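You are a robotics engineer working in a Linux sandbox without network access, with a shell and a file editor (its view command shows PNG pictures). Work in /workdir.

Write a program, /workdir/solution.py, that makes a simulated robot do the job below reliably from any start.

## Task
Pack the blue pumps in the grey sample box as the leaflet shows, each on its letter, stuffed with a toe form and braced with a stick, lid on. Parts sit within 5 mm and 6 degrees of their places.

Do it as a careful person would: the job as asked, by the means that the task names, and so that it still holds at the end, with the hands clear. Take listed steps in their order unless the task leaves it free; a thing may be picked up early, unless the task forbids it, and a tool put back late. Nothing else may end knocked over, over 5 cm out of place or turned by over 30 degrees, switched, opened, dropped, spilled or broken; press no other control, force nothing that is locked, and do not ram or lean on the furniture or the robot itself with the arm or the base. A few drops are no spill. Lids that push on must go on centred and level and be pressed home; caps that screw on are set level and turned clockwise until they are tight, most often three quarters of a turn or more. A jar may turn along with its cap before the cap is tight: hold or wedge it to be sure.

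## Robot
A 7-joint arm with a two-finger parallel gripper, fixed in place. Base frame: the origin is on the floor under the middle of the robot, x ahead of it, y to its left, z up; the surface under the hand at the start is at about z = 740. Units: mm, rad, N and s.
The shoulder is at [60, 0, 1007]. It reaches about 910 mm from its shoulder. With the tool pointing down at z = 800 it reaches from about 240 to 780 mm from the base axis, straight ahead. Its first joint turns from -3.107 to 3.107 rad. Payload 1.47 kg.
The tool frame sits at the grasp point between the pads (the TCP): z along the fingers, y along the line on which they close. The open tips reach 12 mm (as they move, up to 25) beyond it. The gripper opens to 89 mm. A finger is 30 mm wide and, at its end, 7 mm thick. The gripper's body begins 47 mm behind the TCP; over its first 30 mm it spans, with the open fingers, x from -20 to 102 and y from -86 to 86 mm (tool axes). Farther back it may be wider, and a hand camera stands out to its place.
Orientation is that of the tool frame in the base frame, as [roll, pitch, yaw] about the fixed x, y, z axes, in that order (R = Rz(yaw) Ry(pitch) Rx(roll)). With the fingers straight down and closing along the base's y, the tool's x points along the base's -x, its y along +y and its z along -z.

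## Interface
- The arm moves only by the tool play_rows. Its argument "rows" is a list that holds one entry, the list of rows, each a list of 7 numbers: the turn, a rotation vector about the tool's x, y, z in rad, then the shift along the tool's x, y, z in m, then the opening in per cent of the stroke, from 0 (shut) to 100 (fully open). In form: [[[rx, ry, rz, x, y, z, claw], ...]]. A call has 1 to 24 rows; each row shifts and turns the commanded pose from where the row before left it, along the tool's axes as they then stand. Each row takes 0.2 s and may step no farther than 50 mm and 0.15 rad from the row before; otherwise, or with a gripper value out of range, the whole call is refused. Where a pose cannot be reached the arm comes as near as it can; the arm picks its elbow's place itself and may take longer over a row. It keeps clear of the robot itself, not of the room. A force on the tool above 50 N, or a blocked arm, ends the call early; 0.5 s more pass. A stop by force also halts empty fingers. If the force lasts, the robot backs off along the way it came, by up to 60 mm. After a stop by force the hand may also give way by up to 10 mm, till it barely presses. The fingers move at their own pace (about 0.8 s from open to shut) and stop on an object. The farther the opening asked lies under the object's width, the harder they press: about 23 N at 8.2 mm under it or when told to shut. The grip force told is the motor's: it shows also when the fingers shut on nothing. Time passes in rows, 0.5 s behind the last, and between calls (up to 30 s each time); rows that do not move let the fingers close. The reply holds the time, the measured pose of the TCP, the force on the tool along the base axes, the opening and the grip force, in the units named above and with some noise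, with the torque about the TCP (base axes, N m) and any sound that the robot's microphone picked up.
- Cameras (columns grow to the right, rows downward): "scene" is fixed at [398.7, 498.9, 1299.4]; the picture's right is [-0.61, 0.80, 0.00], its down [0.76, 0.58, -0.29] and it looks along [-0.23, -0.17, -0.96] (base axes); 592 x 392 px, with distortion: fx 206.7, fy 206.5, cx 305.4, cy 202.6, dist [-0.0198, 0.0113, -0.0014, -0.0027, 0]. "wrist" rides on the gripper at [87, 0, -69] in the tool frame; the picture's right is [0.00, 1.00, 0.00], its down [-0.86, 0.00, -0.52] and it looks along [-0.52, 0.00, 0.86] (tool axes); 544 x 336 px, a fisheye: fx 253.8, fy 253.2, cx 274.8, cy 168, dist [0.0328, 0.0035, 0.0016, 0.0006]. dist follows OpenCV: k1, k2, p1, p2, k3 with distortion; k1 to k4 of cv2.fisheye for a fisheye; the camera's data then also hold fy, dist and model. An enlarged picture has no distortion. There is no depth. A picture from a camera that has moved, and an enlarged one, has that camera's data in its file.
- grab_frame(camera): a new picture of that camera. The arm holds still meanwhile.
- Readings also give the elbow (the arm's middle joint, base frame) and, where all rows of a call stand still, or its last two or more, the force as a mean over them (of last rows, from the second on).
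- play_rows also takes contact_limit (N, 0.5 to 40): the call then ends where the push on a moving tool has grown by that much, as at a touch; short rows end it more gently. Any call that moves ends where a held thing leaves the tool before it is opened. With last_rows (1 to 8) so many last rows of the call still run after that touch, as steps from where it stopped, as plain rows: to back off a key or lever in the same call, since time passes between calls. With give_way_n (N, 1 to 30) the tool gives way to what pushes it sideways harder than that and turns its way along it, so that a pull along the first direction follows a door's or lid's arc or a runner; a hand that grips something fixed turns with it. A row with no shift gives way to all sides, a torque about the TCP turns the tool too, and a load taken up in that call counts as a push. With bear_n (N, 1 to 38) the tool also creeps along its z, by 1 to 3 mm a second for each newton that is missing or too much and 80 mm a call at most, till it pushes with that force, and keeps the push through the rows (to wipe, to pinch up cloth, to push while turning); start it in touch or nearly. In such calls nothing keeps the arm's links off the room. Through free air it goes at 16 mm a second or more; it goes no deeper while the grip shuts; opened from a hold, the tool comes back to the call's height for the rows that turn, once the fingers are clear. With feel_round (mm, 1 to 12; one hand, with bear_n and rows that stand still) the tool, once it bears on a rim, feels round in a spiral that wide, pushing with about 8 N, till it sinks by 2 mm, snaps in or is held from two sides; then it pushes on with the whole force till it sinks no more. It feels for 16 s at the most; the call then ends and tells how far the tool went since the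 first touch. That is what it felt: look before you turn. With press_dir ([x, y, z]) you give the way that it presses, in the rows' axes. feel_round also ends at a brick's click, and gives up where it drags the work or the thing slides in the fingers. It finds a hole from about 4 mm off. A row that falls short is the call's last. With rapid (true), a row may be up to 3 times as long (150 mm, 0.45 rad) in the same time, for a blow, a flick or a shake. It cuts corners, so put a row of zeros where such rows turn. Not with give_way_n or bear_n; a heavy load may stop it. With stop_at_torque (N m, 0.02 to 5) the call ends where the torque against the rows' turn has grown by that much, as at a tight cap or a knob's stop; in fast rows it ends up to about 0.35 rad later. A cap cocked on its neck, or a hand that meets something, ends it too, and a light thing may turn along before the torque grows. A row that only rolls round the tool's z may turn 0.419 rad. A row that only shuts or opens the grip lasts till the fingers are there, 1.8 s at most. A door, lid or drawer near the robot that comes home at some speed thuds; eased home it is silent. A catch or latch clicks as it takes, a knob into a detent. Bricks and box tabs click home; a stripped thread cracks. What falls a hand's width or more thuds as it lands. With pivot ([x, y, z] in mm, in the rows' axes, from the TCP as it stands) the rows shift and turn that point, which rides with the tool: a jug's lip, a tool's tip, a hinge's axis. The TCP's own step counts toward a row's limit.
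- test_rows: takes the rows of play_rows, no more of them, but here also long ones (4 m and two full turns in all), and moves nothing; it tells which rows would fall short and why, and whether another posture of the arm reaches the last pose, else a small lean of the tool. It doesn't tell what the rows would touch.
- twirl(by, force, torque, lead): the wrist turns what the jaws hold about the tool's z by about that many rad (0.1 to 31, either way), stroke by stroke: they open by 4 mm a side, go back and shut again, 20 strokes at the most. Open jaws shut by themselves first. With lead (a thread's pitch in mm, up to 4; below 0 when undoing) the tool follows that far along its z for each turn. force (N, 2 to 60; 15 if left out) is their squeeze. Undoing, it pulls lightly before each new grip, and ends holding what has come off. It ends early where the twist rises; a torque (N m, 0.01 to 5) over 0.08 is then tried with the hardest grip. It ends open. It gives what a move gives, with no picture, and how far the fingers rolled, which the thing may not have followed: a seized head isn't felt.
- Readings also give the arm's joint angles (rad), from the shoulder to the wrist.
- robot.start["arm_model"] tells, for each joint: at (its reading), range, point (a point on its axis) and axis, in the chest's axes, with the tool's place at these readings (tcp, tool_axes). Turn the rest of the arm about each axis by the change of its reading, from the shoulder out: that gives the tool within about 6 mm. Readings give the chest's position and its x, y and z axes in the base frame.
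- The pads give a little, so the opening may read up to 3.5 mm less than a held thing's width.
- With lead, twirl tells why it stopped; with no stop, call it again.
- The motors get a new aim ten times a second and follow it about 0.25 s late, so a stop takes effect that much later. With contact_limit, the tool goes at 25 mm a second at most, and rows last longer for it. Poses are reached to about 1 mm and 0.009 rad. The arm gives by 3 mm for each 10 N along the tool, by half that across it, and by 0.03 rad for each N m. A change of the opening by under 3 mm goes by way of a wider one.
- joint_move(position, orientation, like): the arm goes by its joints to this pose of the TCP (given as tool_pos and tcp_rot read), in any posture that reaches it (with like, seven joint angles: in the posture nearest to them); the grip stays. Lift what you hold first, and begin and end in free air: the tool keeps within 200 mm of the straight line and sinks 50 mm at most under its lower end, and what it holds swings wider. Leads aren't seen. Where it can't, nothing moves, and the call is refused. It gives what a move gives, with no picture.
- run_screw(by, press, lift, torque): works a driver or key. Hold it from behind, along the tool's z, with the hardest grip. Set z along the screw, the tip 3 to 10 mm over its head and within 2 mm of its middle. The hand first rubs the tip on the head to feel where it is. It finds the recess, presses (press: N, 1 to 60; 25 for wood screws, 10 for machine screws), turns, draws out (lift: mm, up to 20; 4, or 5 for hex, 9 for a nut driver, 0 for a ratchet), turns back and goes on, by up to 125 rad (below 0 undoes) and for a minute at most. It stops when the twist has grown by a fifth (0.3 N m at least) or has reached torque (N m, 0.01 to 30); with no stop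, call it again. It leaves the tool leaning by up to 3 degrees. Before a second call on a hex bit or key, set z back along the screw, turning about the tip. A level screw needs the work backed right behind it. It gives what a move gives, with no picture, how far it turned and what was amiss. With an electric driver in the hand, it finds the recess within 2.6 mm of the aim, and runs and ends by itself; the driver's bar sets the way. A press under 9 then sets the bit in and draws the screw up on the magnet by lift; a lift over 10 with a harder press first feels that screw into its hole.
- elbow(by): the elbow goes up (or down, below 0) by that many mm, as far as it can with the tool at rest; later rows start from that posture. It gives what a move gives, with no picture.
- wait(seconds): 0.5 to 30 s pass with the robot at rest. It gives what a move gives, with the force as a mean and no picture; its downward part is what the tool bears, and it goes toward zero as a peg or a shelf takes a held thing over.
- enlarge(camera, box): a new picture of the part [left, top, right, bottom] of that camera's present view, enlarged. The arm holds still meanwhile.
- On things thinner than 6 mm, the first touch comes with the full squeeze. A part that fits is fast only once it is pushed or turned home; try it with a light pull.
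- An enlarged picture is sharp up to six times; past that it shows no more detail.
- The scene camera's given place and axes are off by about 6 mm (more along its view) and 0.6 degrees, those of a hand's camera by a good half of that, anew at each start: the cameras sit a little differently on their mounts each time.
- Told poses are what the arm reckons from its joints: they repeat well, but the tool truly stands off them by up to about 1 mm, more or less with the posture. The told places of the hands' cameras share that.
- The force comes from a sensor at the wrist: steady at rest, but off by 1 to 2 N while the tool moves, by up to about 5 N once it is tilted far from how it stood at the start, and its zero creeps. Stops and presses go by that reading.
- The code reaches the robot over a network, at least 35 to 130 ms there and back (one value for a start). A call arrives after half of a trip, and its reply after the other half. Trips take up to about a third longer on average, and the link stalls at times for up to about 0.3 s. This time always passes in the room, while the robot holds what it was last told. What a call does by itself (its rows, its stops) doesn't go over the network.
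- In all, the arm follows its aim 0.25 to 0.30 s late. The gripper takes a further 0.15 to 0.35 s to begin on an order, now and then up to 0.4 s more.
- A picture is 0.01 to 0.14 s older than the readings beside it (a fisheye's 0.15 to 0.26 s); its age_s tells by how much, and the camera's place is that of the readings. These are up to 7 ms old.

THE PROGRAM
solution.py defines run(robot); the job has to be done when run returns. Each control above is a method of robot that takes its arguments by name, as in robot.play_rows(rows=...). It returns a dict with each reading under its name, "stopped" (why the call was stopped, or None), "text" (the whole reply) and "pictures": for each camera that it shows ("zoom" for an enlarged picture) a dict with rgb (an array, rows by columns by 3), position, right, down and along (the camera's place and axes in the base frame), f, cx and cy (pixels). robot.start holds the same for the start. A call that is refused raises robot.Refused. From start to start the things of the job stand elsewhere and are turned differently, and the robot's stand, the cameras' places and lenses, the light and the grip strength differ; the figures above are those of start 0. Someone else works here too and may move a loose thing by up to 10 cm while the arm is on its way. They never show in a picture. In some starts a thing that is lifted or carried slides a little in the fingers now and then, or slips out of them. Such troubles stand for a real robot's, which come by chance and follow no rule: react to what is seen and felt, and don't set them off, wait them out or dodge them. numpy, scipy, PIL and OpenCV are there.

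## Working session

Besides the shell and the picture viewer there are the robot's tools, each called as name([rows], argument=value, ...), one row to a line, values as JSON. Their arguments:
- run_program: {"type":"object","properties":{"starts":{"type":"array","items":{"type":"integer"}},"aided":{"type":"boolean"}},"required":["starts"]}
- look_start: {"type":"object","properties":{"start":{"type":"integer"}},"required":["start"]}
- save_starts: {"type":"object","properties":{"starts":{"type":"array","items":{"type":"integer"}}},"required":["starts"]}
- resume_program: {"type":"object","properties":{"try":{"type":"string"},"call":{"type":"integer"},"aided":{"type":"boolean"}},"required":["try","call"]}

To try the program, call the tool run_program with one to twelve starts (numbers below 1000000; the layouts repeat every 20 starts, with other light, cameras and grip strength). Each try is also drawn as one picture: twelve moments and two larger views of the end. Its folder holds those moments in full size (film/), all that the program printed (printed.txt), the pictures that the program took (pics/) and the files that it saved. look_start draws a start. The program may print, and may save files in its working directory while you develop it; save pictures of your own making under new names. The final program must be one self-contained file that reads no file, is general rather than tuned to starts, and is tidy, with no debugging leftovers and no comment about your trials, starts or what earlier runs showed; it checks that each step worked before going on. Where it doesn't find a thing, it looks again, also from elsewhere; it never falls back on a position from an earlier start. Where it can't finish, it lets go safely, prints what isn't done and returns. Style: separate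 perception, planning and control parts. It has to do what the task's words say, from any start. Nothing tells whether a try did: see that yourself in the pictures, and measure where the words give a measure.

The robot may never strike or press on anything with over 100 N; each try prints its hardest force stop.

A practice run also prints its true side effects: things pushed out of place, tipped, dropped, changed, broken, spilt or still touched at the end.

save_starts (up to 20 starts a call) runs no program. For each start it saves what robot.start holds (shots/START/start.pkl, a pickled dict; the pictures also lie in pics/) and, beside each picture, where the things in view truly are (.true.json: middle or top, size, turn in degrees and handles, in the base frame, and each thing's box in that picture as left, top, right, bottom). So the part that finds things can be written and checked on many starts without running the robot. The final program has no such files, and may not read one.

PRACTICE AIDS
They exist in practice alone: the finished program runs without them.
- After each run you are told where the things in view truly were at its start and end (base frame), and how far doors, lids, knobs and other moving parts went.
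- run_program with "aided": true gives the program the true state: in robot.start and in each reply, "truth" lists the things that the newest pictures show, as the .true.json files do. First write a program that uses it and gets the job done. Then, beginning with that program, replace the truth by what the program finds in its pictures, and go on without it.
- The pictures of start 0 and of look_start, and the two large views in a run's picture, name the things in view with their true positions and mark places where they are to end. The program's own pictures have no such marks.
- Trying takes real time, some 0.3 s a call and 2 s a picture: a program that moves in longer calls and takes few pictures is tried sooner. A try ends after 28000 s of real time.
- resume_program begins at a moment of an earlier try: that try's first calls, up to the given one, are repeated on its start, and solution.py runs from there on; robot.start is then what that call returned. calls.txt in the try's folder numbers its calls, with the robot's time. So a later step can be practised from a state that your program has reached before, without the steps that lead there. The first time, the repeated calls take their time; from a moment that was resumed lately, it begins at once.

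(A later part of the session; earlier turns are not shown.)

```bash
cd /workdir && cat dev/src/50_planning.py
```

```text
# ======================================================================================
# Planning
# ======================================================================================

DOWN = turn(x=np.pi)
ARM_LENGTH, WRIST_BACK, WRIST_SIDE = 648.0, 247.0, 76.0
SPIN_LIMIT = rad(168)
SAFE_HEIGHT = TABLE + BOX_HEIGHT + 18
WIDE_BERTH = 25.0
TOUCH_OPENING = 4.0
RETREAT, DRAG_STANDOFF, PINCH_ROOM = 28.0, 36.0, 18.0
UNFIT = 100.0
DITHER = [(0, 0), (0, 0), (1.5, 1.5), (-1.5, -1.5), (1.5, -1.5), (-1.5, 1.5)]
# The stand's plate, the arm's foot, and the mast on the plate.
ROBOT_SOLIDS = [(-135, 165, -130, 215, 0, TABLE), (-15, 135, -75, 75, 0, 1100), (-127, -77, 143, 193, 0, 1600)]
MAST = np.array([-102.0, 168.0])


class Trouble(Exception):
    """A step did not go as planned."""


def downward(x=0.0, y=0.0, z=0.0, spin=0.0):
    """The tool pointing down, with its camera standing out toward the direction `spin`."""
    return shift(x, y, z) @ turn(z=spin) @ DOWN


def to_polar(tool):
    """A tool pose as bearing, radius, height, spin from that bearing, and lean after that spin."""
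    offset = tool[:3, 3] - SHOULDER
    bearing = np.arctan2(offset[1], offset[0])
    local = turn(z=-bearing) @ tool
    lean = unit(np.cross(-UP, local[:3, 2])) * (np.pi - tilt(local))
    spin = heading(turn(*-lean) @ local)
    return np.array([bearing, np.hypot(*offset[:2]), tool[2, 3], spin, *carry(turn(z=-spin), lean)[:2]])


def from_polar(polar):
    bearing, radius, height, spin, *lean = polar
    return (shift(*SHOULDER[:2]) @ turn(z=bearing) @ shift(radius, 0, height)
            @ turn(z=spin) @ turn(*lean) @ DOWN)


def overhead(point, height):
    """The tool pose in which the camera looks straight down on a point from this height."""
    bearing, radius, *_ = to_polar(downward(*point))
    return from_polar([bearing, radius - 39, TABLE + height - 104, 0, 0, -rad(31)])


def lookout(station, point, height):
    """A pose over the free part of the table from which the camera has a good view of a point."""
    x, y, _ = carry(inverse(station.pose), point)
    return overhead(carry(station.pose, (np.clip(x, 60, 250), np.clip(y, -380, 380), 0)), height)


def spare_reach(tool):
    """By how much the arm is longer than it has to be for this pose."""
    back = carry(inverse(tool), SHOULDER) + WRIST_BACK * UP
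    return ARM_LENGTH - np.hypot(np.hypot(*back[:2]) - WRIST_SIDE, back[2])


def strain(tool):
    """Zero for a pose that the arm takes with ease, and more the nearer it is to its limits."""
    _, radius, _, spin, *_ = to_polar(tool)
    past_mast = np.linalg.norm(carry(tool, -WRIST_BACK * UP)[:2] - MAST)
    return (max(0, 14 - spare_reach(tool)) + max(0, 190 - radius) + max(0, 185 - past_mast) / 3
            + max(0, np.degrees(abs(spin) - SPIN_LIMIT)))


def upright_posture(tool):
    """Joint angles, roughly, with the elbow up over the line from the shoulder to the wrist."""
    bearing, _, _, spin, *_ = to_polar(tool)
    return np.array([bearing, -0.2, 0, 2.0, 0, 1.3, -spin])


def unwinding_pose(goal):
    """On the way to a far goal, the pose in which the shoulder can spin with the tool nearly at rest."""
    bearing, radius, _, spin, *_ = to_polar(goal)
    far = radius > 540 and goal[2, 2] < -0.3
    return from_polar([bearing, 495, TABLE + 240, spin, 0, 0]) if far else None


def levelling_postures(station):
    """Joint angles that lay the tool level at the table's left, the elbow passing ahead of the mast."""
    postures = rad(np.linspace((-40, 0, 90, 115, -20, 60, 10), (28, 48, 82, 128, -113, 133, 44), 3))
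    postures[:, 0] += heading(station.pose)
    return postures


@functools.lru_cache(64)
def hand(opening):
    return Solids.within(hand_bounds(opening))


def room(parts):
    """The blocks that the hand and its load have to keep clear of."""
    return sum((part.solids.at(part.pose) for part in parts), Solids.within(ROBOT_SOLIDS))


def straight(start, goal, step=15.0):
    """Poses along the straight way, the goal included."""
    distance, angle = gap(start, goal)
    count = max(1, int(np.ceil(max(distance / step, angle / 0.1))))
    return [blend(start, goal, (k + 1) / count) for k in range(count)]


def sweep(start, goal):
    """Poses along a way round the robot on which the wrist stays within its range."""
    a, b = to_polar(start), to_polar(goal)
    span = np.abs(b - a)
    count = max(1, int(np.ceil(max(gap(start, goal)[0] / 36, (span[0] + np.linalg.norm(span[3:])) / 0.14))))
    return [from_polar(a + (b - a) * (k + 1) / count) for k in range(count)]


def route(station, body, start, goal, sag):
    """A sweep whose ends have straight ways to the two poses.

    It stays well clear of the furniture, and of loose things wherever they may have been moved,
    even if the load sags by `sag` in the fingers.
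    """
    layer = Solids.within([-40, TABLE_DEPTH, -900, 900, 0, BOX_HEIGHT + 10 + sag - WIDE_BERTH])
    fixed = room([station]) + layer.at(station.pose)

    def ends(pose):
        needed = min(WIDE_BERTH, fixed.clearance(body, [pose])) - 1
        for offset in itertools.product((0, -90, -180, -280), (0, 90, -90), (0, 26, 60, 106, 130)):
            end = shift(*station.pose[:3, :3] @ offset) @ pose
            leg = straight(pose, end)
            if (max(map(strain, leg)) <= strain(pose) + 4 and fixed.clearance(body, [end]) >= WIDE_BERTH
                    and fixed.clearance(body, leg) >= needed):
                yield np.linalg.norm(offset), end

    pairs = sorted(itertools.product(ends(start), ends(goal)), key=lambda pair: pair[0][0] + pair[1][0])
    for (_, first), (_, last) in pairs:
        way = sweep(first, last)
        if min(map(spare_reach, way)) > 3 and fixed.clearance(body, way) >= WIDE_BERTH - 1:
            return [first, *way]
    raise Trouble("there is no clear way")


def aloft(body, pose):
    """The pose, raised until the hand and its load are at the travelling height."""
    return raised(pose, max(0, SAFE_HEIGHT - body.at(pose).lowest()))


def way_out(obstacles, body, first):
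    """Poses that lead from close work up to the travelling height, and how clear they stay."""
    enough = min(8, obstacles.clearance(body, [first]) - 1)
    options = []
    for distance, bearing in [(0, 0), *itertools.product((35, 70, 110), np.arange(8) * np.pi / 4)]:
        aside = shift(distance * np.cos(bearing), distance * np.sin(bearing)) @ first
        way = [first, aside, aloft(body, aside)]
        margin = obstacles.clearance(body, straight(first, aside) + straight(aside, way[2]))
        margin = min(margin, 12 - strain(aside), 12 - strain(way[2]))
        if margin >= enough:
            return way, margin
        options.append((margin - distance / 30, len(options), way, margin))
    return max(options)[2:]


def awkwardness(obstacles, body, poses):
    """Zero for roomy poses within easy reach, and UNFIT or more for those that cannot be taken."""
    clearance, effort = obstacles.clearance(body, poses), max(map(strain, poses))
    return max(0, 12 - clearance) + effort + UNFIT * (clearance < 3 or effort > 8)


def about(point, rotation):
    """The pose that turns about an axis through this point."""
    return shift(*point) @ rotation @ shift(*np.negative(point))


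class Task:
    """How a part is gripped, and how it gets to its seat in the part that takes it, its host.

    `grips` are (cost, tool pose in the part's frame).  `lead_in` lists the part's poses in the
    host's frame, from the one at which it is last looked at to the one at which it is let go.
    `openings` are those before the grip, in it and after it.  The lead-in ends at a push of `push`,
    and may end `slack` short.  A part that cannot be gripped where it lies is dragged by one of its
    `handholds` (x, y, height of the tips, direction, width) or, failing that, by one of its `tops`.
    On a rounded top the fingers have to `overreach`, so that they bear on the far slope.
    The part may be seen `tolerance` off its seat, and by `leeway` more from afar.
    """

    def __init__(self, part, host, seat, grips, openings, lead_in):
        self.part, self.host, self.seat, self.grips = part, host, seat, grips
        self.opening, self.width, self.release = openings
        self.lead_in = lead_in
        self.turns = [(0, symmetry) for symmetry in part.symmetries]
        self.standoff, self.postures, self.guides = 32, [], [host]
        self.push, self.slack, self.graze, self.tolerance, self.leeway = 3, 5, 0, 4.2, 2.3
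        self.handholds, self.tops, self.overreach = [], [], 0
        self.hold, self.misses = None, 0

    def fills(self, opening):
        """Whether shut fingers that stand this far apart can have the part between them."""
        return max(0.5 * self.width, self.width - 4) < opening < self.width + 2.5

    def needs_new_grip(self, hold):
        """Whether the part has slid in the fingers, or missed its seat so often that the grip is in doubt."""
        pads = shift(z=12)
        distance, angle = gap(pads, hold @ inverse(self.hold) @ pads)
        return self.misses == 3 or self.misses < 2 and (distance > 8 or angle > rad(12))

    def aim(self):
        return self.host.pose

    def tool_path(self, hold):
        """The tool's poses along the lead-in, a little to another side after each miss."""
        aim = self.aim() @ shift(*DITHER[self.misses % len(DITHER)])
        return [aim @ pose @ inverse(hold) for pose in self.lead_in]

    def lead_out(self, tool):
        """The tool's poses after it has let go."""
        return [tool @ shift(z=-RETREAT)]

    def in_place(self):
        """Whether the part is on its seat, with a margin for the error of seeing it."""
        seat = self.host.pose @ self.seat
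        off = inverse(seat) @ self.part.nearest(self.part.pose, seat)
        angle = np.arccos(min(off[0, 0], 1)) if self.part.name == "stick" else gap(np.eye(4), off)[1]
        return np.linalg.norm(off[:3, 3]) < self.tolerance and angle < rad(5.2)


def divider_task(kit):
    """The divider passes the box's rim over the pockets, and only then moves back into the bay."""
    grips = [(cost, symmetry @ downward(x, 0, z)) for symmetry in kit.divider.symmetries
             for cost, x, z in ((0, 50, 72), (3, 50, 82), (5, 85, 82))]
    seat = shift(BAY_MIDDLE, 0, CARD)
    lead_in = [shift(x, 0, z) @ seat for x, z in ((9, 74), (-1, 68), (0, 45), (0, -0.5))]
    task = Task(kit.divider, kit.box, seat, grips, (17, 2.6, 14), lead_in)
    task.slack = 8
    task.handholds = [(x, 0, 57, 0, 2.6) for x in (-100, -50, 0, 50, 100)]
    return task


def pump_task(kit, pump, side):
    """A pump is pinched by that wall of its heel cup which will face the divider."""
    seat = shift(BAY_MIDDLE, side * SHOE_LANE, CARD) @ turn(z=np.pi * (side < 0))
    grips = [(cost, downward(-68, -26.3, 69.4, rad(spin))) for cost, spin in ((0, 6), (8, 186))]
    task = Task(pump, kit.box, seat, grips, (24, 5.7, 9), [seat @ shift(0, 1, z) for z in (14, -0.5)])
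    task.handholds = [(-72, 26.5, 45, 0, 6), (-72, -26.5, 45, 0, 6), (-92, 0, 42, 0, 59), (50, -5 * side, 4, 0, 68)]
    task.tolerance, task.leeway = 3.7, 2.8
    return task


def form_task(form, pump, side):
    """A form is held by its fork and slid down the insole, rolled so that the hand clears the box."""
    y, angle = -4.3 * side, rad(5 if side > 0 else 8)
    roll = about((10, 0, 0), turn(z=-0.4 * angle)) @ about((0, 0, 12), turn(x=angle))
    grips = [(cost + lean / 3, about((-12.5, 0, 23), turn(y=rad(lean))) @ downward(-28, 0, 47.9, spin))
             for cost, spin in ((0, np.pi), (8, 0)) for lean in (0, 10, 20)]
    lead_in = [shift(x, y, z) @ about((-11, 0, 0), turn(y=rad(dive))) @ roll
               for x, z, dive in ((12, 27, 6), (28, 20, 7), (43, 13.5, 4), (55, 9.3, 0))]
    task = Task(form, pump, shift(53, y, 5.5), grips, (29, 18, 23), lead_in)
    task.handholds = [(0.7, 0, 3.5, 90, 61.5), (-24, 0, 14, 0, 18)]
    task.tops, task.overreach = [(4, 0, 20), (9, 0, 19)], 14
    task.push, task.slack = 5, 6.5
    return task


class Bracing(Task):
    """A stick comes down ahead of its seat, to pass the heel cup's rim, and drops into the fork."""

    def __init__(self, stick, form, pump, side):
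        seat = shift(39.5, -4.3 * side, 26) @ turn(y=rad(9)) @ shift(-75)
        lead_in = [shift(x, 0, z) @ seat @ turn(x=rad(10)) for x, z in ((6, 17), (0, 10), (0, 0))]
        grips = [(0, downward(24, 0, 19.7)), (1, downward(20, 0, 19.7)), (6, downward(22, 0, 22.2))]
        super().__init__(stick, pump, seat, grips, (20, 7, 13), lead_in)
        self.turns = [(abs(roll) / 10, flip @ turn(x=rad(roll)))
                      for flip in stick.symmetries for roll in range(-30, 31, 6)]
        self.guides, self.slack, self.graze, self.leeway = [pump, form], 8, 2.5, 0.3
        self.handholds = [(x, 0, -2.6, 0, 7) for x in (-60, 0, 60)]

    def aim(self):
        """The pump's frame, turned about the stick's rear end so that the stick points at the fork."""
        pump, form = self.guides
        rear, fork = carry(self.seat, (-75, 0, 0)), carry(inverse(pump.pose) @ form.pose, (-20, 0, 25))
        return pump.pose @ about(rear, turn(z=np.clip((fork - rear)[1] / 140, -0.05, 0.05)))


def pocket_task(kit, part, side, tips, drop):
    """A thing for a pocket is held by its ends, with the finger tips `tips` mm over its foot."""
    length, width, height = part.shape.high - part.shape.low
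    seat = shift(POCKET_X, side * POCKET_Y, POCKET_FLOOR) @ turn(z=np.pi / 2)
    grips = [(abs(lean) / 3, shift(z=tips + 15.5 * abs(np.sin(rad(lean)))) @ turn(x=rad(lean))
              @ downward(0, 0, finger_reach(length), spin))
             for spin in (np.pi / 2, -np.pi / 2) for lean in (0, 10, -10, 20, -20) if abs(lean) <= 2 * tips]
    task = Task(part, kit.box, seat, grips, (length + 14, length, length + 6), [raised(seat, 18), raised(seat, drop)])
    task.handholds = [(0, 0, 4, 90, length), *((x, 0, 4, 0, width) for x in (-14, 0, 14))]
    task.tops, task.tolerance = [(x, 0, height) for x in (-14, 0, 14)], 5
    return task


class Closing(Task):
    """The lid is held by one end and hooked over the box's far end, one corner after the other."""

    def __init__(self, kit):
        def tilted(ahead, above, roll=0, swerve=0):
            end = LID_LENGTH / 2 - CARD
            return (shift(ahead - end, 0, BOX_HEIGHT + above) @ turn(z=swerve / LID_LENGTH)
                    @ turn(y=rad(9)) @ turn(x=rad(roll)) @ shift(end))

        pinch = shift(z=-finger_reach(LID_HEIGHT))
        grips = [(abs(skew) / 3, shift(14 - LID_LENGTH / 2, 0, LID_HEIGHT / 2) @ turn(z=rad(skew))
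                  @ turn(y=np.pi / 2) @ turn(z=np.pi / 2) @ pinch) for skew in range(-12, 17, 4)]
        lead_in = [tilted(8, 68, 5, -8), tilted(8, 46.5, 5, -8), tilted(8, 46.5, 5, 3.5), tilted(8, 38, 0, 2),
                   tilted(6, 27), tilted(1.5, 27)]
        seat = shift(z=BOX_HEIGHT + CARD - LID_HEIGHT)
        super().__init__(kit.lid, kit.box, seat, grips, (50, LID_HEIGHT, 50), lead_in)
        self.standoff, self.postures, self.guides = 45, levelling_postures(kit.station), []
        self.tops = [(x, y, LID_HEIGHT) for x, y in ((0, 0), (70, 0), (-70, 0), (0, 50), (0, -50))]

    def lead_out(self, tool):
        """The lower finger slopes down before it is drawn out, or the lid's wall catches on its tip."""
        wall = carry(self.host.pose, (-LID_LENGTH / 2, 0, BOX_HEIGHT + 18))
        sloped = about(wall, turn(*self.host.pose[:3, 1] * rad(20))) @ tool
        return [sloped, sloped @ shift(z=-RETREAT)]


def packing_order(kit):
    """The leaflet's steps. The left pump and the carton go on the box's +y side.

    A pump's step comes up again after its form's, since the form may push it along as it slides in.
    """
    sides = (1, -1)
    pumps = [pump_task(kit, pump, side) for pump, side in zip(kit.pumps, sides)]
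    forms = map(form_task, kit.forms, kit.pumps, sides)
    return [divider_task(kit), *pumps, *itertools.chain(*zip(forms, pumps)),
            *map(Bracing, kit.sticks, kit.forms, kit.pumps, sides),
            pocket_task(kit, kit.carton, 1, 13, -0.5), pocket_task(kit, kit.sachet, -1, 8.5, 3.5),
            Closing(kit)]


def seating_cost(kit, task, hold):
    """How awkward it is to bring a part to its seat when it sits in the hand like this."""
    path, body = task.tool_path(hold), hand(task.release)
    path += task.lead_out(path[-1])
    snug = room([kit.box]).clearance(body, path)
    return awkwardness(room([kit.station]), body, path) + max(0, -snug) + UNFIT * (snug < -4)


def rank_grips(kit, task, pose):
    """(cost, tool pose in the part's frame, resulting hold) for a part in this pose, best first."""
    around, body = room(kit.known(task.part)), hand(task.opening)
    options = []
    for (cost, grip), (extra, turned) in itertools.product(task.grips, task.turns):
        tool = pose @ turned @ grip
        cost += extra + awkwardness(around, body, [raised(tool, task.graze), tool @ shift(z=-task.standoff)])
        if cost < UNFIT:
            options.append((cost + seating_cost(kit, task, inverse(grip)), turned @ grip, inverse(grip)))
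    return sorted((option for option in options if option[0] < UNFIT), key=lambda option: option[0])


def plan_pick(kit, task):
    """The grip, the hold and the way down to it, for a part as it lies; None if there is none."""
    around = room(kit.known(task.part))
    for _, grip, hold in rank_grips(kit, task, task.part.pose)[:6]:
        way, margin = way_out(around, hand(task.opening), task.part.pose @ grip @ shift(z=-task.standoff))
        if margin > 2:
            return grip, hold, way[::-1]
    return None


def helpful_slides(kit, task):
    """Shifts across the table after which a part can be gripped, best first."""
    part = task.part
    around, loose = room(kit.known(part)), room(kit.known(part, kit.station))

    def room_along(poses):
        return min(7, loose.clearance(part.solids, poses), around.clearance(part.solids, [raised(p, 8) for p in poses]))

    options, needed = [], room_along([part.pose]) - 1
    for bearing in np.arange(24) * np.pi / 12:
        for distance in range(20, 200, 12):
            slide = shift(*kit.station.pose[:3, :3] @ (distance * np.cos(bearing), distance * np.sin(bearing), 0))
            x, y, _ = carry(inverse(kit.station.pose) @ slide @ part.pose, part.shape.corners).T
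            if (x.mean() < max(45, 0.35 * np.ptp(x)) or np.abs(y).max() > TABLE_SIDE + 4
                    or room_along([slide @ part.pose]) < needed):
                break
            options += [(cost + distance / 25, slide) for cost, *_ in rank_grips(kit, task, slide @ part.pose)[:1]]
    return sorted(options, key=lambda option: option[0])


def plan_nudge(kit, across, stroke):
    """Where the fingers begin and end a push on a lid that rides on the box's rim, and whether from on top.

    The push goes toward the edge that rides, an end first, or, with `across` at 1 or -1, along that edge.
    It is made on the lid's side if there is room for that.
    """
    lid, half = kit.lid.pose, np.array([LID_LENGTH, LID_WIDTH]) / 2
    rise = 2 * half * lid[2, :2]
    need = rise + carry(inverse(lid), kit.box.pose[:3, 3] + BOX_HEIGHT * UP)[:2]
    end_rides = (lid[2, 3] > TABLE + BOX_HEIGHT - 7 or abs(rise[0]) > 14) and abs(need[0]) > 2
    uphill = np.sign(need) * np.eye(2)[0 if end_rides else np.abs(need).argmax()]
    way = across * np.array([-uphill[1], uphill[0]]) if across else uphill
    toward, reach = turn(z=heading(lid) + np.arctan2(way[1], way[0])), finger_reach(TOUCH_OPENING)
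    side = shift(*carry(lid, (*half * (0.6 * abs(across) * uphill - way), LID_HEIGHT - 12))) @ toward
    options = [[side @ downward(x - 15.5, 0, reach, spin) for x in (-12, stroke)] for spin in (0, np.pi)]
    costs = [awkwardness(room([kit.station]), hand(TOUCH_OPENING), poses) for poses in options]
    if min(costs) < 8:
        return *options[np.argmin(costs)], False
    top = shift(*carry(lid, (*0.75 * half * uphill, LID_HEIGHT))) @ downward(0, 0, reach, heading(kit.station.pose))
    return top, shift(*toward[:3, 0] * (stroke + 3)) @ top, True


def leaning(x, y, z, spin, lean, cant, width):
    """The tool with its lowest point at height z, leaning along its fingers' faces and canted across them."""
    tool = (shift(x, y) @ turn(z=rad(spin)) @ turn(y=rad(lean)) @ turn(x=rad(cant))
            @ downward(-10 * np.sign(lean), 0, finger_reach(width)))
    return raised(tool, z - hand(width).at(tool).lowest())


def grasps(task, between):
    """(cost, tool pose in the part's frame, opening) for ways to pinch a part or to bear on it.

    The tool's angles come from a grid, which is shifted by the shares `between` of its steps.
    """
    def grid(*ranges):
        return itertools.product(*(np.add(values, share * values.step) for values, share in zip(ranges, between)))

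    for x, y, z, spin, width in task.handholds:
        tip, inner = finger_reach(width), max(0, width / 2 - 4)
        pads = [Solids.within([-11, 11, side * inner, side * inner, tip - 30, tip - 4.5]) for side in (1, -1)]
        for flip in 0, 180:
            for skew, lean, cant in grid(range(-20, 21, 10), range(-60, 61, 15), range(-21, 22, 7)):
                tool = leaning(x, y, z + abs(cant) / 7, spin + flip + skew, lean, cant, width)
                if all(task.part.solids.clearance(pad, [tool]) < 0 for pad in pads):
                    yield (lean / 20) ** 2 + abs(skew) / 4 + abs(cant) / 3, tool, width + PINCH_ROOM
    for top in task.tops:
        for spin, lean, cant in grid(range(0, 360, 30), range(-63, 64, 9), range(-20, 21, 20)):
            cost = 30 + np.hypot(*top[:2]) / 5 + (abs(lean) + abs(cant)) / 3
            tool = leaning(*top, spin, lean, cant, TOUCH_OPENING)
            yield cost, shift(*task.overreach * tool[:2, 2]) @ tool, TOUCH_OPENING


def clear_grasps(kit, task, between):
    """(cost, tool pose, opening) for those grasps that the hand has room for, best first."""
    part, around, options = task.part, room(kit.known(task.part)), []
    for cost, grasp, opening in grasps(task, between):
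        tool, body, hover = part.pose @ grasp, hand(opening), 2 * (opening == TOUCH_OPENING)
        if strain(tool) < 8 and part.solids.clearance(body, [raised(grasp, 3 + 2.5 * hover)]) > 2:
            way_in = [tool @ shift(z=-DRAG_STANDOFF), raised(tool, task.graze + hover)]
            cost += abs(to_polar(tool)[3]) + awkwardness(around, body, way_in)
            options += [(cost, tool, opening)] * int(cost < UNFIT)
    return sorted(options, key=lambda option: option[0])


def plan_drag(kit, task):
    """The way down, the grasp, its opening and the slide that bring a part out; None if there are none."""
    around, loose = room(kit.known(task.part)), room(kit.known(task.part, kit.station))
    slides, plans = helpful_slides(kit, task), []
    for between in itertools.product((0, -0.5), repeat=3) if slides else ():
        for cost, tool, opening in clear_grasps(kit, task, between)[:12]:
            way, margin = way_out(around, hand(opening), tool @ shift(z=-DRAG_STANDOFF))
            for extra, slide in slides[:12] if margin > 2 else ():
                path = [raised(pose, task.graze) for pose in straight(tool, slide @ tool)]
                extra += sum(awkwardness(things, hand(opening), path) for things in (around, loose))
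                extra += task.overreach * (1 + unit(slide[:3, 3]) @ tool[:3, 2])
                plans += [(cost + extra, way[::-1], tool, opening, slide)] * int(extra < UNFIT)
        if plans:
            return min(plans, key=lambda plan: plan[0])[1:]
    return None


def box_moves(kit):
    """Small moves of the box, least first, after which it stands clear and the lid's seat is in reach."""
    box, closing = kit.box, Closing(kit)
    tool = closing.tool_path(inverse(closing.grips[1][1]))[-1]
    around, outline = room(kit.known(box)), kit.lid.solids.at(closing.seat) + box.solids.at(raised(np.eye(4), 8))
    offsets = [(0, 0), (-15, 0), (-30, 0), (-42, 0), (-30, 30), (-30, -30), (0, 42), (0, -42)]
    for (x, y), angle in sorted(itertools.product(offsets, range(0, 21, 5)), key=lambda m: np.hypot(*m[0]) + 3 * m[1]):
        move = shift(*kit.station.pose[:3, :3] @ (x, y, 0)) @ about(box.pose[:3, 3], turn(z=rad(angle)))
        if (x or angle or y) and strain(move @ tool) == 0 and around.clearance(outline, [move @ box.pose]) > 6:
            yield move


def plan_box_move(kit, task):
    """A pinch on the box's near wall, and a move of the box that makes way for a part; None if none does."""
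    box, start = kit.box, kit.box.pose
    pinch = min((start @ downward(0, 1 - BOX_WIDTH / 2, BOX_HEIGHT + 10, spin) for spin in (0, np.pi)), key=strain)
    for move in box_moves(kit):
        kit.move(box, move @ start)
        helps = plan_pick(kit, task) or len(clear_grasps(kit, task, (0, 0, 0))) > 2 and helpful_slides(kit, task)
        kit.move(box, start)
        if helps:
            return pinch, move
    return None
```

```bash
cd /workdir && awk -F'[][|]' '$2>555' runs/054_start161/log.txt | cut -c1-230 | head -90
```

```text
[561|265]   #65 track sachet OK m0.83 n84 c0.51 (-1.7,-2.0,-2.7,-0.8|t1/0) 
[561|265] SEATED sachet est [-0.3 -2.  -1.7] 0.0 true [ 0. -1.  1.] 1.0
[561|265] REVIEW 
[576|272]   #67 locat box OK m0.58 n246 c0.55 (1.5,-1.6,0.0,0.1|t0/0) 
[576|272]   #67 track box OK m0.56 n336 c0.49 (1.9,-1.9,0.0,0.1|t0/0) 
[576|272]   #67 track divider OK m0.63 n459 c0.39 (3.1,-1.8,-0.3,0.2|t1/0) 
[576|272] SEATED divider est [ 1.3  0.2 -0.3] 0.1 true [0. 0. 0.] -0.0
[576|272]   #67 track left pump OK m0.65 n464 c0.59 (2.7,-1.6,-1.0,0.4|t0/0) 
[576|272] SEATED left pump est [ 0.9  1.9 -0.5] 0.3 true [0.  1.5 0.5] 0.0
[576|272]   #67 track right pump OK m0.50 n540 c0.58 (-2.8,1.4,-1.1,-0.2|t0/0) 
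[576|272] SEATED right pump est [-0.8 -1.1 -0.6] -0.3 true [ 0.  -0.5  0.5] 0.0
[576|272]   #67 track toe form OK m0.62 n97 c0.65 (1.7,-1.0,-1.2,0.2|t1/0) 
[576|272] SEATED toe form est [-0.1 -0.5 -0.6] -0.3 true [ 1.  -0.7 -0.5] 0.0
[576|272]   #67 track toe form OK m0.67 n94 c0.51 (-3.0,1.4,-1.4,0.2|t0/0) 
[576|272] SEATED toe form est [ 0.8 -0.1 -0.7] 0.4 true [ 1.  -0.3 -0.5] 0.0
[576|272]   #67 track stick OK m0.83 n140 c0.62 (0.4,-0.6,-2.1,-3.2|t9/20) 
[576|272] SEATED stick est [-0.6  0.5 -1.5] -0.6 true [ 1.6 -0.7  0. ] 3.0
[576|272]   #67 track stick OK m0.70 n161 c0.66 (-2.6,1.7,-2.1,-0.4|t11/11) 
[576|272] SEATED stick est [-1.4 -0.  -0.7] -0.3 true [-1.5 -0.3  0.5] -0.0
[576|272]   #67 track carton OK m0.72 n29 c0.67 (-1.9,-1.0,0.7,1.4|t1/0) 
[576|272] SEATED carton est [-0.2 -0.2  1.7] 2.3 true [ 0. -1.  1.] 1.0
[576|272]   #67 track sachet OK m0.73 n32 c0.59 (-1.8,-3.7,-2.9,-0.6|t2/0) 
[576|272] SEATED sachet est [-0.1 -2.7 -1.9] 0.3 true [ 0. -1.  1.] 1.0
[576|272] FETCH lid
[583|275]   #68 locat lid OK m0.76 n181 c0.94 (-1.3,-2.7,0.0,0.2|t0/0) 
[595|282]   q [ 59  18  47 144 -81 108  70] r 374
[595|283]   #69 locat lid OK m0.65 n249 c0.83 (-1.6,-2.9,0.0,0.3|t0/0) 
[604|286]   #70 still lid OK m0.40 n74 c0.18 (-1.6,-2.9,0.0,0.3|t0/0) fit(1.6,-2.5,0.0,-0.1|t0/0)
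[608|288]   shut 31.8
[617|291] DELIVER lid
[617|292]   #71 refit lid OK m0.86 n105 c0.22 (0.2,-3.1,11.1,0.2|t4/0) dh [-0.  12.3  2.7] [-4.3 -0.  -0.1]
[628|296]   #72 refit lid OK m0.47 n188 c0.58 (-3.4,-0.5,3.1,-0.3|t13/14) dh [ 0.  -9.4 -2.1] [3.7 0.  0.2]
[628|296]   #72 still box OK m0.58 n206 c0.20 (1.9,-1.9,0.0,0.1|t0/0) fit(2.7,-4.3,0.0,-0.5|t0/0)
[629|298]   #73 refit lid OK m0.64 n111 c0.64 (3.1,-1.4,15.4,-0.6|t7/12) dh [ 0.1 13.5  4. ] [-5.1  0.  -0.1]
[629|298]   #73 still box OK m0.56 n197 c0.18 (1.9,-1.9,0.0,0.1|t0/0) fit(2.7,-5.0,0.0,-0.6|t0/0)
[632|299]   STOP row 9: the force on the tool changed by as much F [1.3 2.8 3.4] w 31.8
[633|300] PRINT Once more: the lid does not go in.
[634|301] DELIVER lid
[634|302]   #74 refit lid OK m0.66 n114 c0.51 (6.0,-4.6,22.8,-1.7|t8/16) dh [-0.1  9.2  1.4] [-3.4 -0.   0.7]
[639|305]   SLIDE lid [ 0.3  3.9 -0.6] at [222.  -8. 145.] tilt 17
[639|306]   #75 refit lid OK m0.61 n189 c0.52 (6.5,-3.9,18.0,-1.3|t10/17) dh [0.1 0.  0.3] [ 0.   0.  -0.2]
[639|306]   #75 still box OK m0.59 n156 c0.16 (7.9,-1.8,0.0,1.1|t0/0) fit(3.4,-4.3,0.0,-0.1|t0/0)
[641|308]   #76 refit lid OK m0.61 n199 c0.51 (5.8,-4.1,16.8,-1.3|t10/16) dh [ 0.  -0.1  0.3] [ 0.1 -0.  -0.2]
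[641|308]   #76 still box OK m0.55 n159 c0.15 (8.9,-2.8,0.0,1.1|t0/0) fit(3.5,-5.0,0.0,-0.1|t0/0)
[643|309]   SLIDE lid [ 0.3  2.9 -0.6] at [222.  -6. 129.] tilt 16
[643|309]   STOP row 7: the force on the tool changed by as much F [1.1 3.3 3.4] w 32.5
[644|310] PRINT Once more: the lid does not go in.
[646|311]   SLIDE lid [-1.  -7.8  0.3] at [222.  -5. 142.] tilt 20
[646|311] DELIVER lid
[646|312]   #77 refit lid OK m0.67 n112 c0.45 (8.0,-3.8,23.2,-1.4|t12/20) dh [-0.  -0.2  0.3] [-0.  -0.   0.5]
[651|316]   #78 refit lid OK m0.57 n196 c0.49 (7.9,-3.5,24.4,-1.2|t10/19) dh [0.  0.8 0.4] [-0.2 -0.   0.1]
[651|316]   #78 still box FAIL m0.26 n158 c0.16 (15.0,-3.4,0.0,2.1|t0/0) fit(9.4,-5.2,0.0,0.3|t0/0)
[656|320]   #79 locat box OK m0.42 n307 c0.20 (2.0,-0.7,0.0,0.4|t0/0) 
[656|320] PRINT Once more: the box is not where it was.
[656|320] DELIVER lid
[656|321]   #80 refit lid OK m0.71 n117 c0.35 (5.0,-2.7,17.9,-1.0|t12/19) dh [ 0.  -7.3 -1.2] [ 2.6  0.  -0.6]
[662|323]   SLIDE lid [-0.2  4.5 -0.2] at [223.   2. 153.] tilt 14
[662|323]   short 0.4 0.027 q [ 36  52  10  67 -54 125  55]
[662|324]   #81 refit lid OK m0.72 n109 c0.60 (5.8,-2.0,17.2,-0.7|t8/14) dh [0.  4.  0.5] [-1.4 -0.   0.2]
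[662|324]   #81 still box OK m0.52 n206 c0.22 (2.0,-0.7,0.0,0.4|t0/0) fit(3.2,-2.3,0.0,0.3|t0/0)
[664|325]   SLIDE lid [-1.  12.3 -1.1] at [223.   2. 149.] tilt 12
[664|326]   #82 refit lid OK m0.68 n129 c0.66 (4.3,-0.0,5.7,0.1|t10/12) dh [0.1 1.  0.6] [-0.4 -0.  -0.1]
[664|326]   #82 still box OK m0.56 n210 c0.18 (2.0,-0.7,0.0,0.4|t0/0) fit(3.1,-3.9,0.0,-0.3|t0/0)
[667|327]   SLIDE lid [-2.1  3.7  0.6] at [227.   2. 122.] tilt 12
[670|328]   STOP row 9: the force on the tool changed by as much F [1.2 3.1 3.4] w 32.9
[673|329]   SLIDE lid [ 5.  -9.5  0.6] at [225.   3. 139.] tilt 16
[673|329] PRINT Once more: the lid does not go in.
[674|330]   SLIDE lid [ 0.1 -2.9  0.8] at [225.   2. 147.] tilt 17
[674|330] PUT_BACK 
[676|331]   SLIDE lid [-0.8 -7.3  0.4] at [225.   5. 166.] tilt 19
[680|332]   SLIDE lid [-2.2 -2.1  1.2] at [178. 195. 203.] tilt 10
[680|332]   MOVED sample box [ 8. 14.  0.] tilt 0
[680|332]   MOVED box divider [ 7. 14.  0.] tilt 0
[680|332]   MOVED left blue pump [ 8. 14.  0.] tilt 0
[680|332]   MOVED right blue pump [ 8. 14.  0.] tilt 0
[680|332]   MOVED drying sachet [ 9. 14.  0.] tilt 0
[680|332]   MOVED heel tip carton [ 9. 14.  0.] tilt 0
[689|335]   q [ 63  16  35 145 -86 101  70] r 394
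[711|341] FETCH lid
[715|346]   #83 locat lid OK m0.70 n201 c0.85 (-1.6,-3.2,0.0,-0.1|t0/0) 
[724|349]   #84 still lid OK m0.44 n74 c0.19 (-1.6,-3.2,0.0,-0.1|t0/0) fit(2.0,-3.3,0.0,-0.7|t0/0)
[729|351]   shut 31.8
[738|354] DELIVER lid
[738|355]   #85 refit lid OK m0.81 n108 c0.19 (0.5,-3.0,7.4,-0.2|t3/0) dh [-0.   8.2  2.3] [-3.  -0.  -0.2]
[752|360]   #86 refit lid OK m0.69 n108 c0.55 (-3.1,0.2,0.7,-0.7|t12/13) dh [ 0.  -6.8 -1.8] [ 2.4 -0.   0.1]
[752|360]   #86 still box FAIL m0.20 n159 c0.19 (25.6,-10.4,0.0,1.4|t0/0) fit(34.7,-8.0,0.0,0.5|t0/0)
[758|364]   #87 locat box OK m0.44 n278 c0.25 (2.4,-1.1,0.0,0.6|t0/0) 
[758|364] PRINT Once more: the box is not where it was.
[758|364] DELIVER lid
[758|365]   #88 refit lid OK m0.77 n107 c0.38 (-0.5,-0.6,7.4,-0.9|t10/13) dh [0.  6.8 1.8] [-2.3  0.   0. ]
```

```bash
cd /workdir && cat dev/r.py; cat dev/src/40_eye.py
```

```text
"replay helpers for logged runs"
exec(open('/workdir/dev/off.py').read()); exec(open('/workdir/dev/aid.py').read())
def rload(name): return pickle.load(open(glob.glob(f'/workdir/runs/{name}*/data.pkl')[0],'rb'))
def state(e):
    k=Kit()
    for p,T,h in zip(k.parts,e['poses'],e['hosts']): p.pose=T; p.host=None if h is None else k.parts[h]
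    if e['load'] is not None: k.take(k.parts[e['load']],e['hold'])
    E=Eye(k); E.mount=e['mount']; E.tone=e['tone']
    return k,E,E.view(e['pic'],e['tool'],e['opening'])
def tr(e,name): return [t for t in e['truth'] if t['name']==name]
# ======================================================================================
# Perception: where the things are
# ======================================================================================

CONVINCING = 0.33
SEATED = (3, 3, 1, 0.02, 0.02, 0.05)


def lying(shape, spread):
    """The spread of a guess that may slide and turn on what it lies on."""
    return spread, spread, 0, 0, 0, min(0.15, 1.3 * spread / shape.radius)


class Eye:
    """Keeps the poses of the kit's things up to date from wrist-camera pictures."""

    def __init__(self, kit):
        self.kit, self.mount, self.tone = kit, None, 1.0

    def view(self, picture, tool, opening):
        """A picture made ready for use. The first one has to show the open fingers."""
        if self.mount is None:
            first = View(picture, np.zeros(6), tool, opening, 150 / np.median(picture["rgb"]))
            self.mount = seat_camera([first])
            self.tone = white_balance([first], [(FINGERTIPS, tool)], "hand")
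        return View(picture, self.mount, tool, opening, self.tone)

    def scene(self, *but):
        return [(part.shape, part.pose) for part in self.kit.known(*but)]

    def under_lid(self):
        """Whether the lid is in the hand, and casts its shadow on what the camera sees."""
        return self.kit.load is self.kit.lid

    def find_table(self, views):
        """Searches round the robot for a table that faces it; tells whether it was found."""
        station, chart = self.kit.station, Chart(views, shift(*SHOULDER[:2], TABLE), (1600, 1600), 14)
        spots = chart.search(*table_swatch(), 4, table_worth=1)
        spots = [spot for spot in spots if carry(inverse(spot), SHOULDER)[0] < 0]
        spots += [spot @ shift(depth) for spot in spots[:1] for depth in (-135, -90, -45, 45, 90)]
        guesses = [fit(views, Guess(station.shape, spot, lying(station.shape, 15)), []) for spot in spots]
        for guess in sorted(guesses, key=lambda guess: guess.merit):
            if guess.merit > CONVINCING:
                station.pose = guess.pose
        return station.pose is not None

    def balance(self, views):
        self.tone = white_balance(views, self.scene(), "table")
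        for view in views:
            view.retone(self.tone)

    def calibrate(self, views):
        """Refits the camera's seat together with all that the views show with open fingers."""
        parts = self.kit.known()
        guesses = [Guess(part.shape, part.pose, lying(part.shape, 5)) for part in parts]
        fingers = Guess(FINGERTIPS, np.eye(4), np.zeros(6), rides=True)
        self.mount = settle(views, [*guesses, fingers], [], (4, 2.5, 1.5, 1, 1), self.mount)
        for part, guess in zip(parts, guesses):
            part.pose = guess.pose

    def _laden(self, part):
        """The shape of a part together with what is packed into it."""
        cargo = [moved(rider.shape.pieces, inverse(part.pose) @ rider.pose) for rider in self.kit.riders(part)]
        return Shape(sum(cargo, part.shape.pieces)) if cargo else part.shape

    def _likely_places(self, part, views, nearby):
        """Poses that are worth a fit, and others for the case that none of those convinces."""
        kit = self.kit
        cell = np.clip(part.shape.radius / 22, 3, 7)
        pattern = swatch([(self._laden(part), part.resting)], cell)

        def best_on(middle, size, count):
            chart = Chart(views, middle, size, cell, self.scene(part))
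            return [spot @ part.resting for spot in chart.search(*pattern, count, part.twofold)]

        if nearby:
            places = best_on(shift(*part.pose[:2, 3], TABLE), np.full(2, 240 + 2 * part.shape.radius), 12)
        else:
            places = best_on(kit.station.pose @ shift(TABLE_DEPTH / 2), (TABLE_DEPTH + 20, 2 * TABLE_SIDE + 20), 12)
        likely, others = places[:4], places[4:]
        if part in kit.sticks and kit.rest.pose is not None:
            likely += [kit.rest.pose @ notch for notch in NOTCHES]
        if part.fallen and part is not kit.lid:
            likely += best_on(raised(kit.lid.pose, LID_HEIGHT), (LID_LENGTH, LID_WIDTH), 2)
            likely += best_on(kit.box.pose @ shift(POCKET_X, 0, POCKET_TOP), (50, BOX_WIDTH), 2)
        return likely, others

    def _best_fit(self, part, views, starts, best):
        """The best (merit, pose), of the one given and of fits from these poses with what is packed into the part."""
        shape, others, twin = self._laden(part), self.scene(part), part.twin and part.twin.pose
        for start in starts:
            guess = fit(views, Guess(shape, start, lying(shape, 6), shaded=self.under_lid()), others)
            enough_shows = min(1, 3 * guess.seen / part.shape.radius)
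            merit = guess.merit + 0.04 if start is part.pose else guess.merit * enough_shows
            if merit > best[0] and (twin is None or gap(guess.pose, twin)[0] > 20):
                best = merit, guess.pose
        return best

    def locate(self, part, views, nearby=False):
        """Searches the table, or the part's surroundings, for it; tells whether it was found."""
        likely, others = self._likely_places(part, views, nearby)
        merit, pose = self._best_fit(part, views, [part.pose] * (part.pose is not None) + likely, (0, likely[0]))
        if merit < CONVINCING + 0.17:
            lengthwise = [pose @ shift(share * part.shape.radius) for share in (-0.2, 0.2)]
            merit, pose = self._best_fit(part, views, others + lengthwise, (merit, pose))
        leap = nearby and part is not self.kit.box and gap(pose, part.pose)[0] > 20
        if merit <= CONVINCING + 0.12 * leap:
            return False
        if part in self.kit.sticks and abs(pose[2, 3] - TABLE - NOTCHES[0][2, 3]) > 2:
            pose = between_ends(views, pose, self.scene(part))
        if part.pose is not None:
            pose = part.nearest(pose, part.pose)
            pose = blend(part.pose, pose, 0.6) if gap(pose, part.pose)[0] < 3 else pose
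        self.kit.move(part, pose)
        return True

    def tell_pumps_apart(self, views):
        """Swaps the places of the two pumps if their outlines fit better that way."""
        left, right = self.kit.pumps
        others = self.scene(left, right)
        (left_here, left_there), (right_there, right_here) = (
            [fit(views, Guess(pump.shape, place.pose, lying(pump.shape, 6)), others) for place in (left, right)]
            for pump in (left, right))
        if left_there.merit + right_there.merit > left_here.merit + right_here.merit:
            left.pose, right.pose = left_there.pose, right_there.pose

    def track(self, part, views, spread=None):
        """Refits a part near where it was; tells whether it is there."""
        spread = lying(part.shape, 1.5) if spread is None else spread
        guess = fit(views, Guess(part.shape, part.pose, spread), self.scene(part) + [
            (rider.shape, rider.pose) for rider in self.kit.riders(part)])
        if guess.merit > CONVINCING:
            self.kit.move(part, guess.pose)
        return guess.merit > CONVINCING

    def find_near(self, part, seat, views):
        """Searches all round a seat for the part that should be on it; tells whether it is there."""
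        others = self.scene(part) + [(rider.shape, rider.pose) for rider in self.kit.riders(part)]
        close, wide = (max((fit(views, Guess(part.shape, start, spread), others) for start in (seat, part.pose)),
                           key=lambda guess: guess.merit) for spread in (SEATED, (7, 7, 5, 0.08, 0.08, 0.1)))
        best = wide if wide.merit > close.merit + 0.06 else close
        if best.merit > CONVINCING:
            self.kit.move(part, best.pose)
        return best.merit > CONVINCING

    def still_there(self, part, view):
        """Whether a view, which need not be good for measuring, shows a part where it was."""
        shape = SHADED_BOX if self.under_lid() else part.shape
        guess = fit([view], Guess(shape, part.pose, lying(part.shape, 3), shaded=self.under_lid()), self.scene(part))
        distance, angle = gap(guess.pose, part.pose)
        within = 8 if part in (self.kit.box, self.kit.lid) else 4.5
        return guess.merit > CONVINCING and distance < within and angle < rad(5)

    def find_lid_on_box(self, view):
        """Finds the lid down on the box or riding on its rim; tells whether it is there at all."""
        box, lid = self.kit.box, self.kit.lid
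        sink = LID_HEIGHT - CARD
        seats = [shift(z=BOX_HEIGHT - sink * share) @ turn(x=x * sink / BOX_WIDTH, y=y * sink / BOX_LENGTH)
                 for x, y in itertools.product((0, 1, -1), repeat=2) for share in [1 - (abs(x) + abs(y)) / 2]]
        seats.append(shift(z=BOX_HEIGHT))
        chart = Chart([view], shift(*box.pose[:2, 3], TABLE), (620, 620), 7)
        spot = lid.nearest(chart.search(*swatch([(lid.shape, seats[0])], 7), 1, True)[0], box.pose)
        best = max((fit([view], Guess(lid.shape, place @ seat, (7, 7, 3, 0.03, 0.02, 0.04)), [])
                    for place in (box.pose, spot) for seat in seats), key=lambda guess: guess.merit)
        found = best.merit > CONVINCING and best.pose[2, 3] > TABLE + BOX_HEIGHT - sink - 12
        if found:
            if np.linalg.norm((best.pose - box.pose)[:2, 3]) > 25:
                self.kit.move(box, shift(*best.pose[:2, 3], TABLE) @ turn(z=heading(best.pose)))
            lid.pose = best.pose
        return found

    def missed(self, view, parts):
        """Those of the parts that the view should show well, and does not."""
        gone = []
        for part in parts:
            guess = Guess(part.shape, part.pose, lying(part.shape, 2))
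            settle([view], [guess], [item for item in self.scene() if item[1] is not part.pose], (2.5,))
            if guess.seen > 45 and guess.support < 0.25:
                gone.append(part)
        return gone

    def refit_load(self, view):
        """Finds how the load sits in the fingers now; tells whether it is seen there."""
        kit, load, others = self.kit, self.kit.load, self.scene(self.kit.load)

        def guess(hold, spread):
            return Guess(load.shape, hold, load.legible * spread, shift(z=12), rides=True)

        firm = guess(kit.first_hold, (min(0.7, load.shape.radius / 180), 0.6, 3, 0.03, 0.04, 0.03))
        settle([view], [firm], others, (2.5, 1.4, 0.9))
        sunk = [shift(z=depth) @ kit.first_hold for depth in np.arange(9, load.shape.high[2] / 3.7, 9)]
        slid = max((fit([view], guess(hold, (5, 1, 7, 0.06, 0.25, 0.06)), others) for hold in [kit.hold, *sunk]),
                   key=lambda option: option.merit)
        best = slid if slid.merit > firm.merit + 0.12 else firm
        if best.merit > CONVINCING:
            kit.hold = best.pose
            kit.move(load, view.tool @ kit.hold)
        return best.merit > CONVINCING
```

```bash
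cd /workdir && cat dev/log.py; cat dev/res.py
```

```text
# ---- dev logging (monkeypatch)
exec(open('/workdir/dev/aid.py').read())
import pickle,traceback,time as _t
class LG: f=None; P=None; T=None; D=[]; depth=0; n=0
def log(*a):
    LG.f.write(f"[{LG.P.arm.reply['time']:.0f}|{LG.n}] "+' '.join(map(str,a))+'\n'); LG.f.flush()
def terr(part,pose=None):
    pose=part.pose if pose is None else pose
    c=[q for q in LG.T.parts if q.name==part.name and q.pose is not None]
    if not c or pose is None: return '-'
    q=min(c,key=lambda q:gap(q.pose,pose)[0]); e=min((inverse(q.pose@s)@pose for s in part.symmetries),key=lambda e:abs(heading(e)))
    return f"({e[0,3]:.1f},{e[1,3]:.1f},{e[2,3]:.1f},{np.degrees(heading(e)):.1f}|t{np.degrees(tilt(pose)):.0f}/{q.truth.get('tilt')})"
_note=Arm._note
NAMES={'divider':'box divider','left pump':'left blue pump','right pump':'right blue pump','toe form':'pulp toe form','stick':'shoe stick','carton':'heel tip carton','sachet':'drying sachet','lid':'sample box lid'}
LG.rel=None; LG.W={}
def watch(arm,T):
    k=LG.P.kit; held=None
    if k.load:
        c=carry(arm.pose@k.hold,k.load.shape.middle); C=[t for t in T if t['name']==NAMES[k.load.name]]
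        if C:
            held=min(C,key=lambda t:np.linalg.norm(c-t['centre'])); rel=carry(inverse(arm.pose),held['centre'])
            if LG.rel is not None and np.linalg.norm(rel-LG.rel)>2.5: log('  SLIDE',k.load.name,rel-LG.rel,'at',carry(inverse(k.station.pose),held['centre']).round(),'tilt',held.get('tilt'))
            LG.rel=rel
    else: LG.rel=None
    for t in T:
        if t is held or sum(u['name']==t['name'] for u in T)>1 or t['name'] in('pulp toe form','shoe stick'): LG.W.pop(t['name'],0); continue
        o=LG.W.get(t['name']); c=np.array(t['centre'],float); LG.W[t['name']]=c
        if o is not None and np.linalg.norm(c-o)>8: log('  MOVED',t['name'],c-o,'tilt',t.get('tilt'))
def note(s,r):
    _note(s,r); LG.n+=1
    if LG.P and 'truth' in r: watch(s,r['truth'])
    if s.stopped and LG.P: log('  STOP',s.stopped[11:58],'F',s.force,'w',s.opening)
def picture(s):
    r=LG.r=s.robot.grab_frame(camera='wrist'); LG.n+=1
    if 'truth' in r:
        for p in LG.T.parts[1:]:
            if sum(t['name']==getattr(p,'truth',{}).get('name') for t in r['truth'])==2: p.pose=None
        take_truth(LG.T,r['truth'])
    return r['pictures']['wrist']
Arm._note=note; Arm.picture=picture
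_fo=Arm.follow
def fo(s,poses,step=48.0,**o):
    r=_fo(s,poses,step,**o); d,a=gap(s.pose,poses[-1])
    if r and (d>2.5 or a>.02) and 'bear_n' not in o: log(f'  short {d:.1f} {a:.3f} q',np.degrees(s.joints).round().astype(int))
    return r
Arm.follow=fo
_so=Arm.set_opening
def so(s,o):
    _so(s,o)
    if o==0: log('  shut',s.opening)
Arm.set_opening=so
_look=Packer.look
def look(s):
    v=_look(s); k=s.kit
    LG.D.append(dict(pic=LG.r['pictures']['wrist'],tool=s.arm.pose.copy(),opening=s.arm.opening,truth=LG.r.get('truth'),n=LG.n,poses=[p.pose for p in k.parts],hosts=[k.parts.index(p.host) if p.host else None for p in k.parts],load=k.parts.index(k.load) if k.load else None,hold=k.hold,mount=s.eye.mount,tone=s.eye.tone))
    return v
Packer.look=look
_fit=fit
def fit(views,guess,others):
    g=_fit(views,guess,others); LG.G.append(g); return g
LG.G=[]
def wrap_eye(name):
    f=getattr(Eye,name)
    def g(s,*a,**k):
        LG.G=[]; h=s.kit.hold; x=''; r=f(s,*a,**k); p=s.kit.load if name=='refit_load' else s.kit.lid if name=='find_lid_on_box' else a[0]
        b=max(LG.G,key=lambda g:g.merit)
        if name=='refit_load': x=f'dh {(s.kit.hold[:3,3]-h[:3,3])} {np.degrees(rotation_vector(s.kit.hold@inverse(h)))}'
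        if name=='still_there': x='fit'+terr(p,b.pose)
        if len(LG.D)>6 or not r: log(f'  #{len(LG.D)-1}',name[:5],p.name,'OK' if r else 'FAIL',f'm{b.merit:.2f} n{b.seen:.0f} c{b.colour:.2f}',terr(p),x)
        return r
    setattr(Eye,name,g)
for n_ in ('find_near','locate','track','refit_load','still_there','find_lid_on_box'): wrap_eye(n_)
def wrap_job(name,after=None):
    f=getattr(Packer,name)
    def g(s,*a,**k):
        t=a[0] if a and isinstance(a[0],Task) else None
        if not after: log(name.upper(),t.part.name if t else a[0].name if a and isinstance(a[0],Part) else '')
        try: return f(s,*a,**k)
        finally:
            if after: log(name.upper(),after(s,t))
    setattr(Packer,name,g)
def true_misfit(s,t):
    def tr(p):
        c=[q for q in LG.T.parts if q.name==p.name and q.pose is not None]
        return min(c,key=lambda q:gap(q.pose,p.pose)[0]).pose if c else p.pose
    seat=tr(t.host)@t.seat; e=inverse(seat)@t.part.nearest(tr(t.part),seat); m=inverse(t.host.pose@t.seat)@t.part.nearest(t.part.pose,t.host.pose@t.seat)
    return f'{t.part.name} est {m[:3,3]} {np.degrees(heading(m)):.1f} true {e[:3,3]} {np.degrees(heading(e)):.1f}'
for n_ in ('drag','fetch','deliver','press_lid','move_box','nudge_lid','take_back','review','give_up','put_back'): wrap_job(n_)
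wrap_job('seated',true_misfit)
wrap_job('survey',lambda s,t:' '.join(p.name[:7]+terr(p).split('|')[0] for p in s.kit.parts[1:]))
_init=Packer.__init__
def init(s,r): _init(s,r); LG.P=s
Packer.__init__=init
_run=run
def run(robot):
    global print
    LG.f=open('log.txt','w'); LG.T=Kit(); LG.D=[]; LG.n=-1; LG.P=None
    print=lambda *a: log('PRINT',' '.join(map(str,a))[:90])
    try: _run(robot)
    except Exception: log('CRASH',traceback.format_exc()[-900:])
    finally:
        log('END cpu',round(_t.process_time())); pickle.dump(LG.D,open('data.pkl','wb'))
_uw=Packer.unwind
def uw(s,g):
    q=np.degrees(s.arm.joints).round().astype(int); r=_uw(s,g)
    if r: log('UNWIND',q,'->',np.degrees(s.arm.joints).round().astype(int))
    return r
Packer.unwind=uw
_tv=Packer.travel
def tv(s,g):
    _tv(s,g)
    if abs(s.arm.joints[2])>.6: log('  q',np.degrees(s.arm.joints).round().astype(int),'r',round(to_polar(g)[1]))
Packer.travel=tv
# resume support: RES=(run name, call)
def _survey(s):
    import glob
    D=pickle.load(open(glob.glob(f'/workdir/runs/{RES[0]}*/data.pkl')[0],'rb')); e=[e for e in D if e['n']<=RES[1]][-1]; k=s.kit; LG.D[:]=D[:7]; LG.n=RES[1]
    for p,T,h in zip(k.parts,e['poses'],e['hosts']): p.pose=T; p.host=None if h is None else k.parts[h]
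    if e['load'] is not None: k.take(k.parts[e['load']],e['hold'])
    s.eye.mount=e['mount']; s.eye.tone=e['tone']; s.arm.claw=0. if k.load else 100*s.arm.opening/88.9
    if len(RES)>2: RES[2](s)
Packer.survey=_survey
_co=Packer.put_in; SEEN=set()
def _pi(s,t):
    if t.hold is None: t.hold=inverse(t.grips[0][1])
    first=t.part not in SEEN; SEEN.add(t.part)
    if not(first and t.part.host and t.part is not s.kit.lid): _co(s,t)
Packer.put_in=_pi
_run2=run
def run(robot):
    robot.start=dict(robot.wait(seconds=.5)); robot.start['arm_model']=pickle.load(open('/workdir/shots/19/start.pkl','rb'))['arm_model']; _run2(robot)
```

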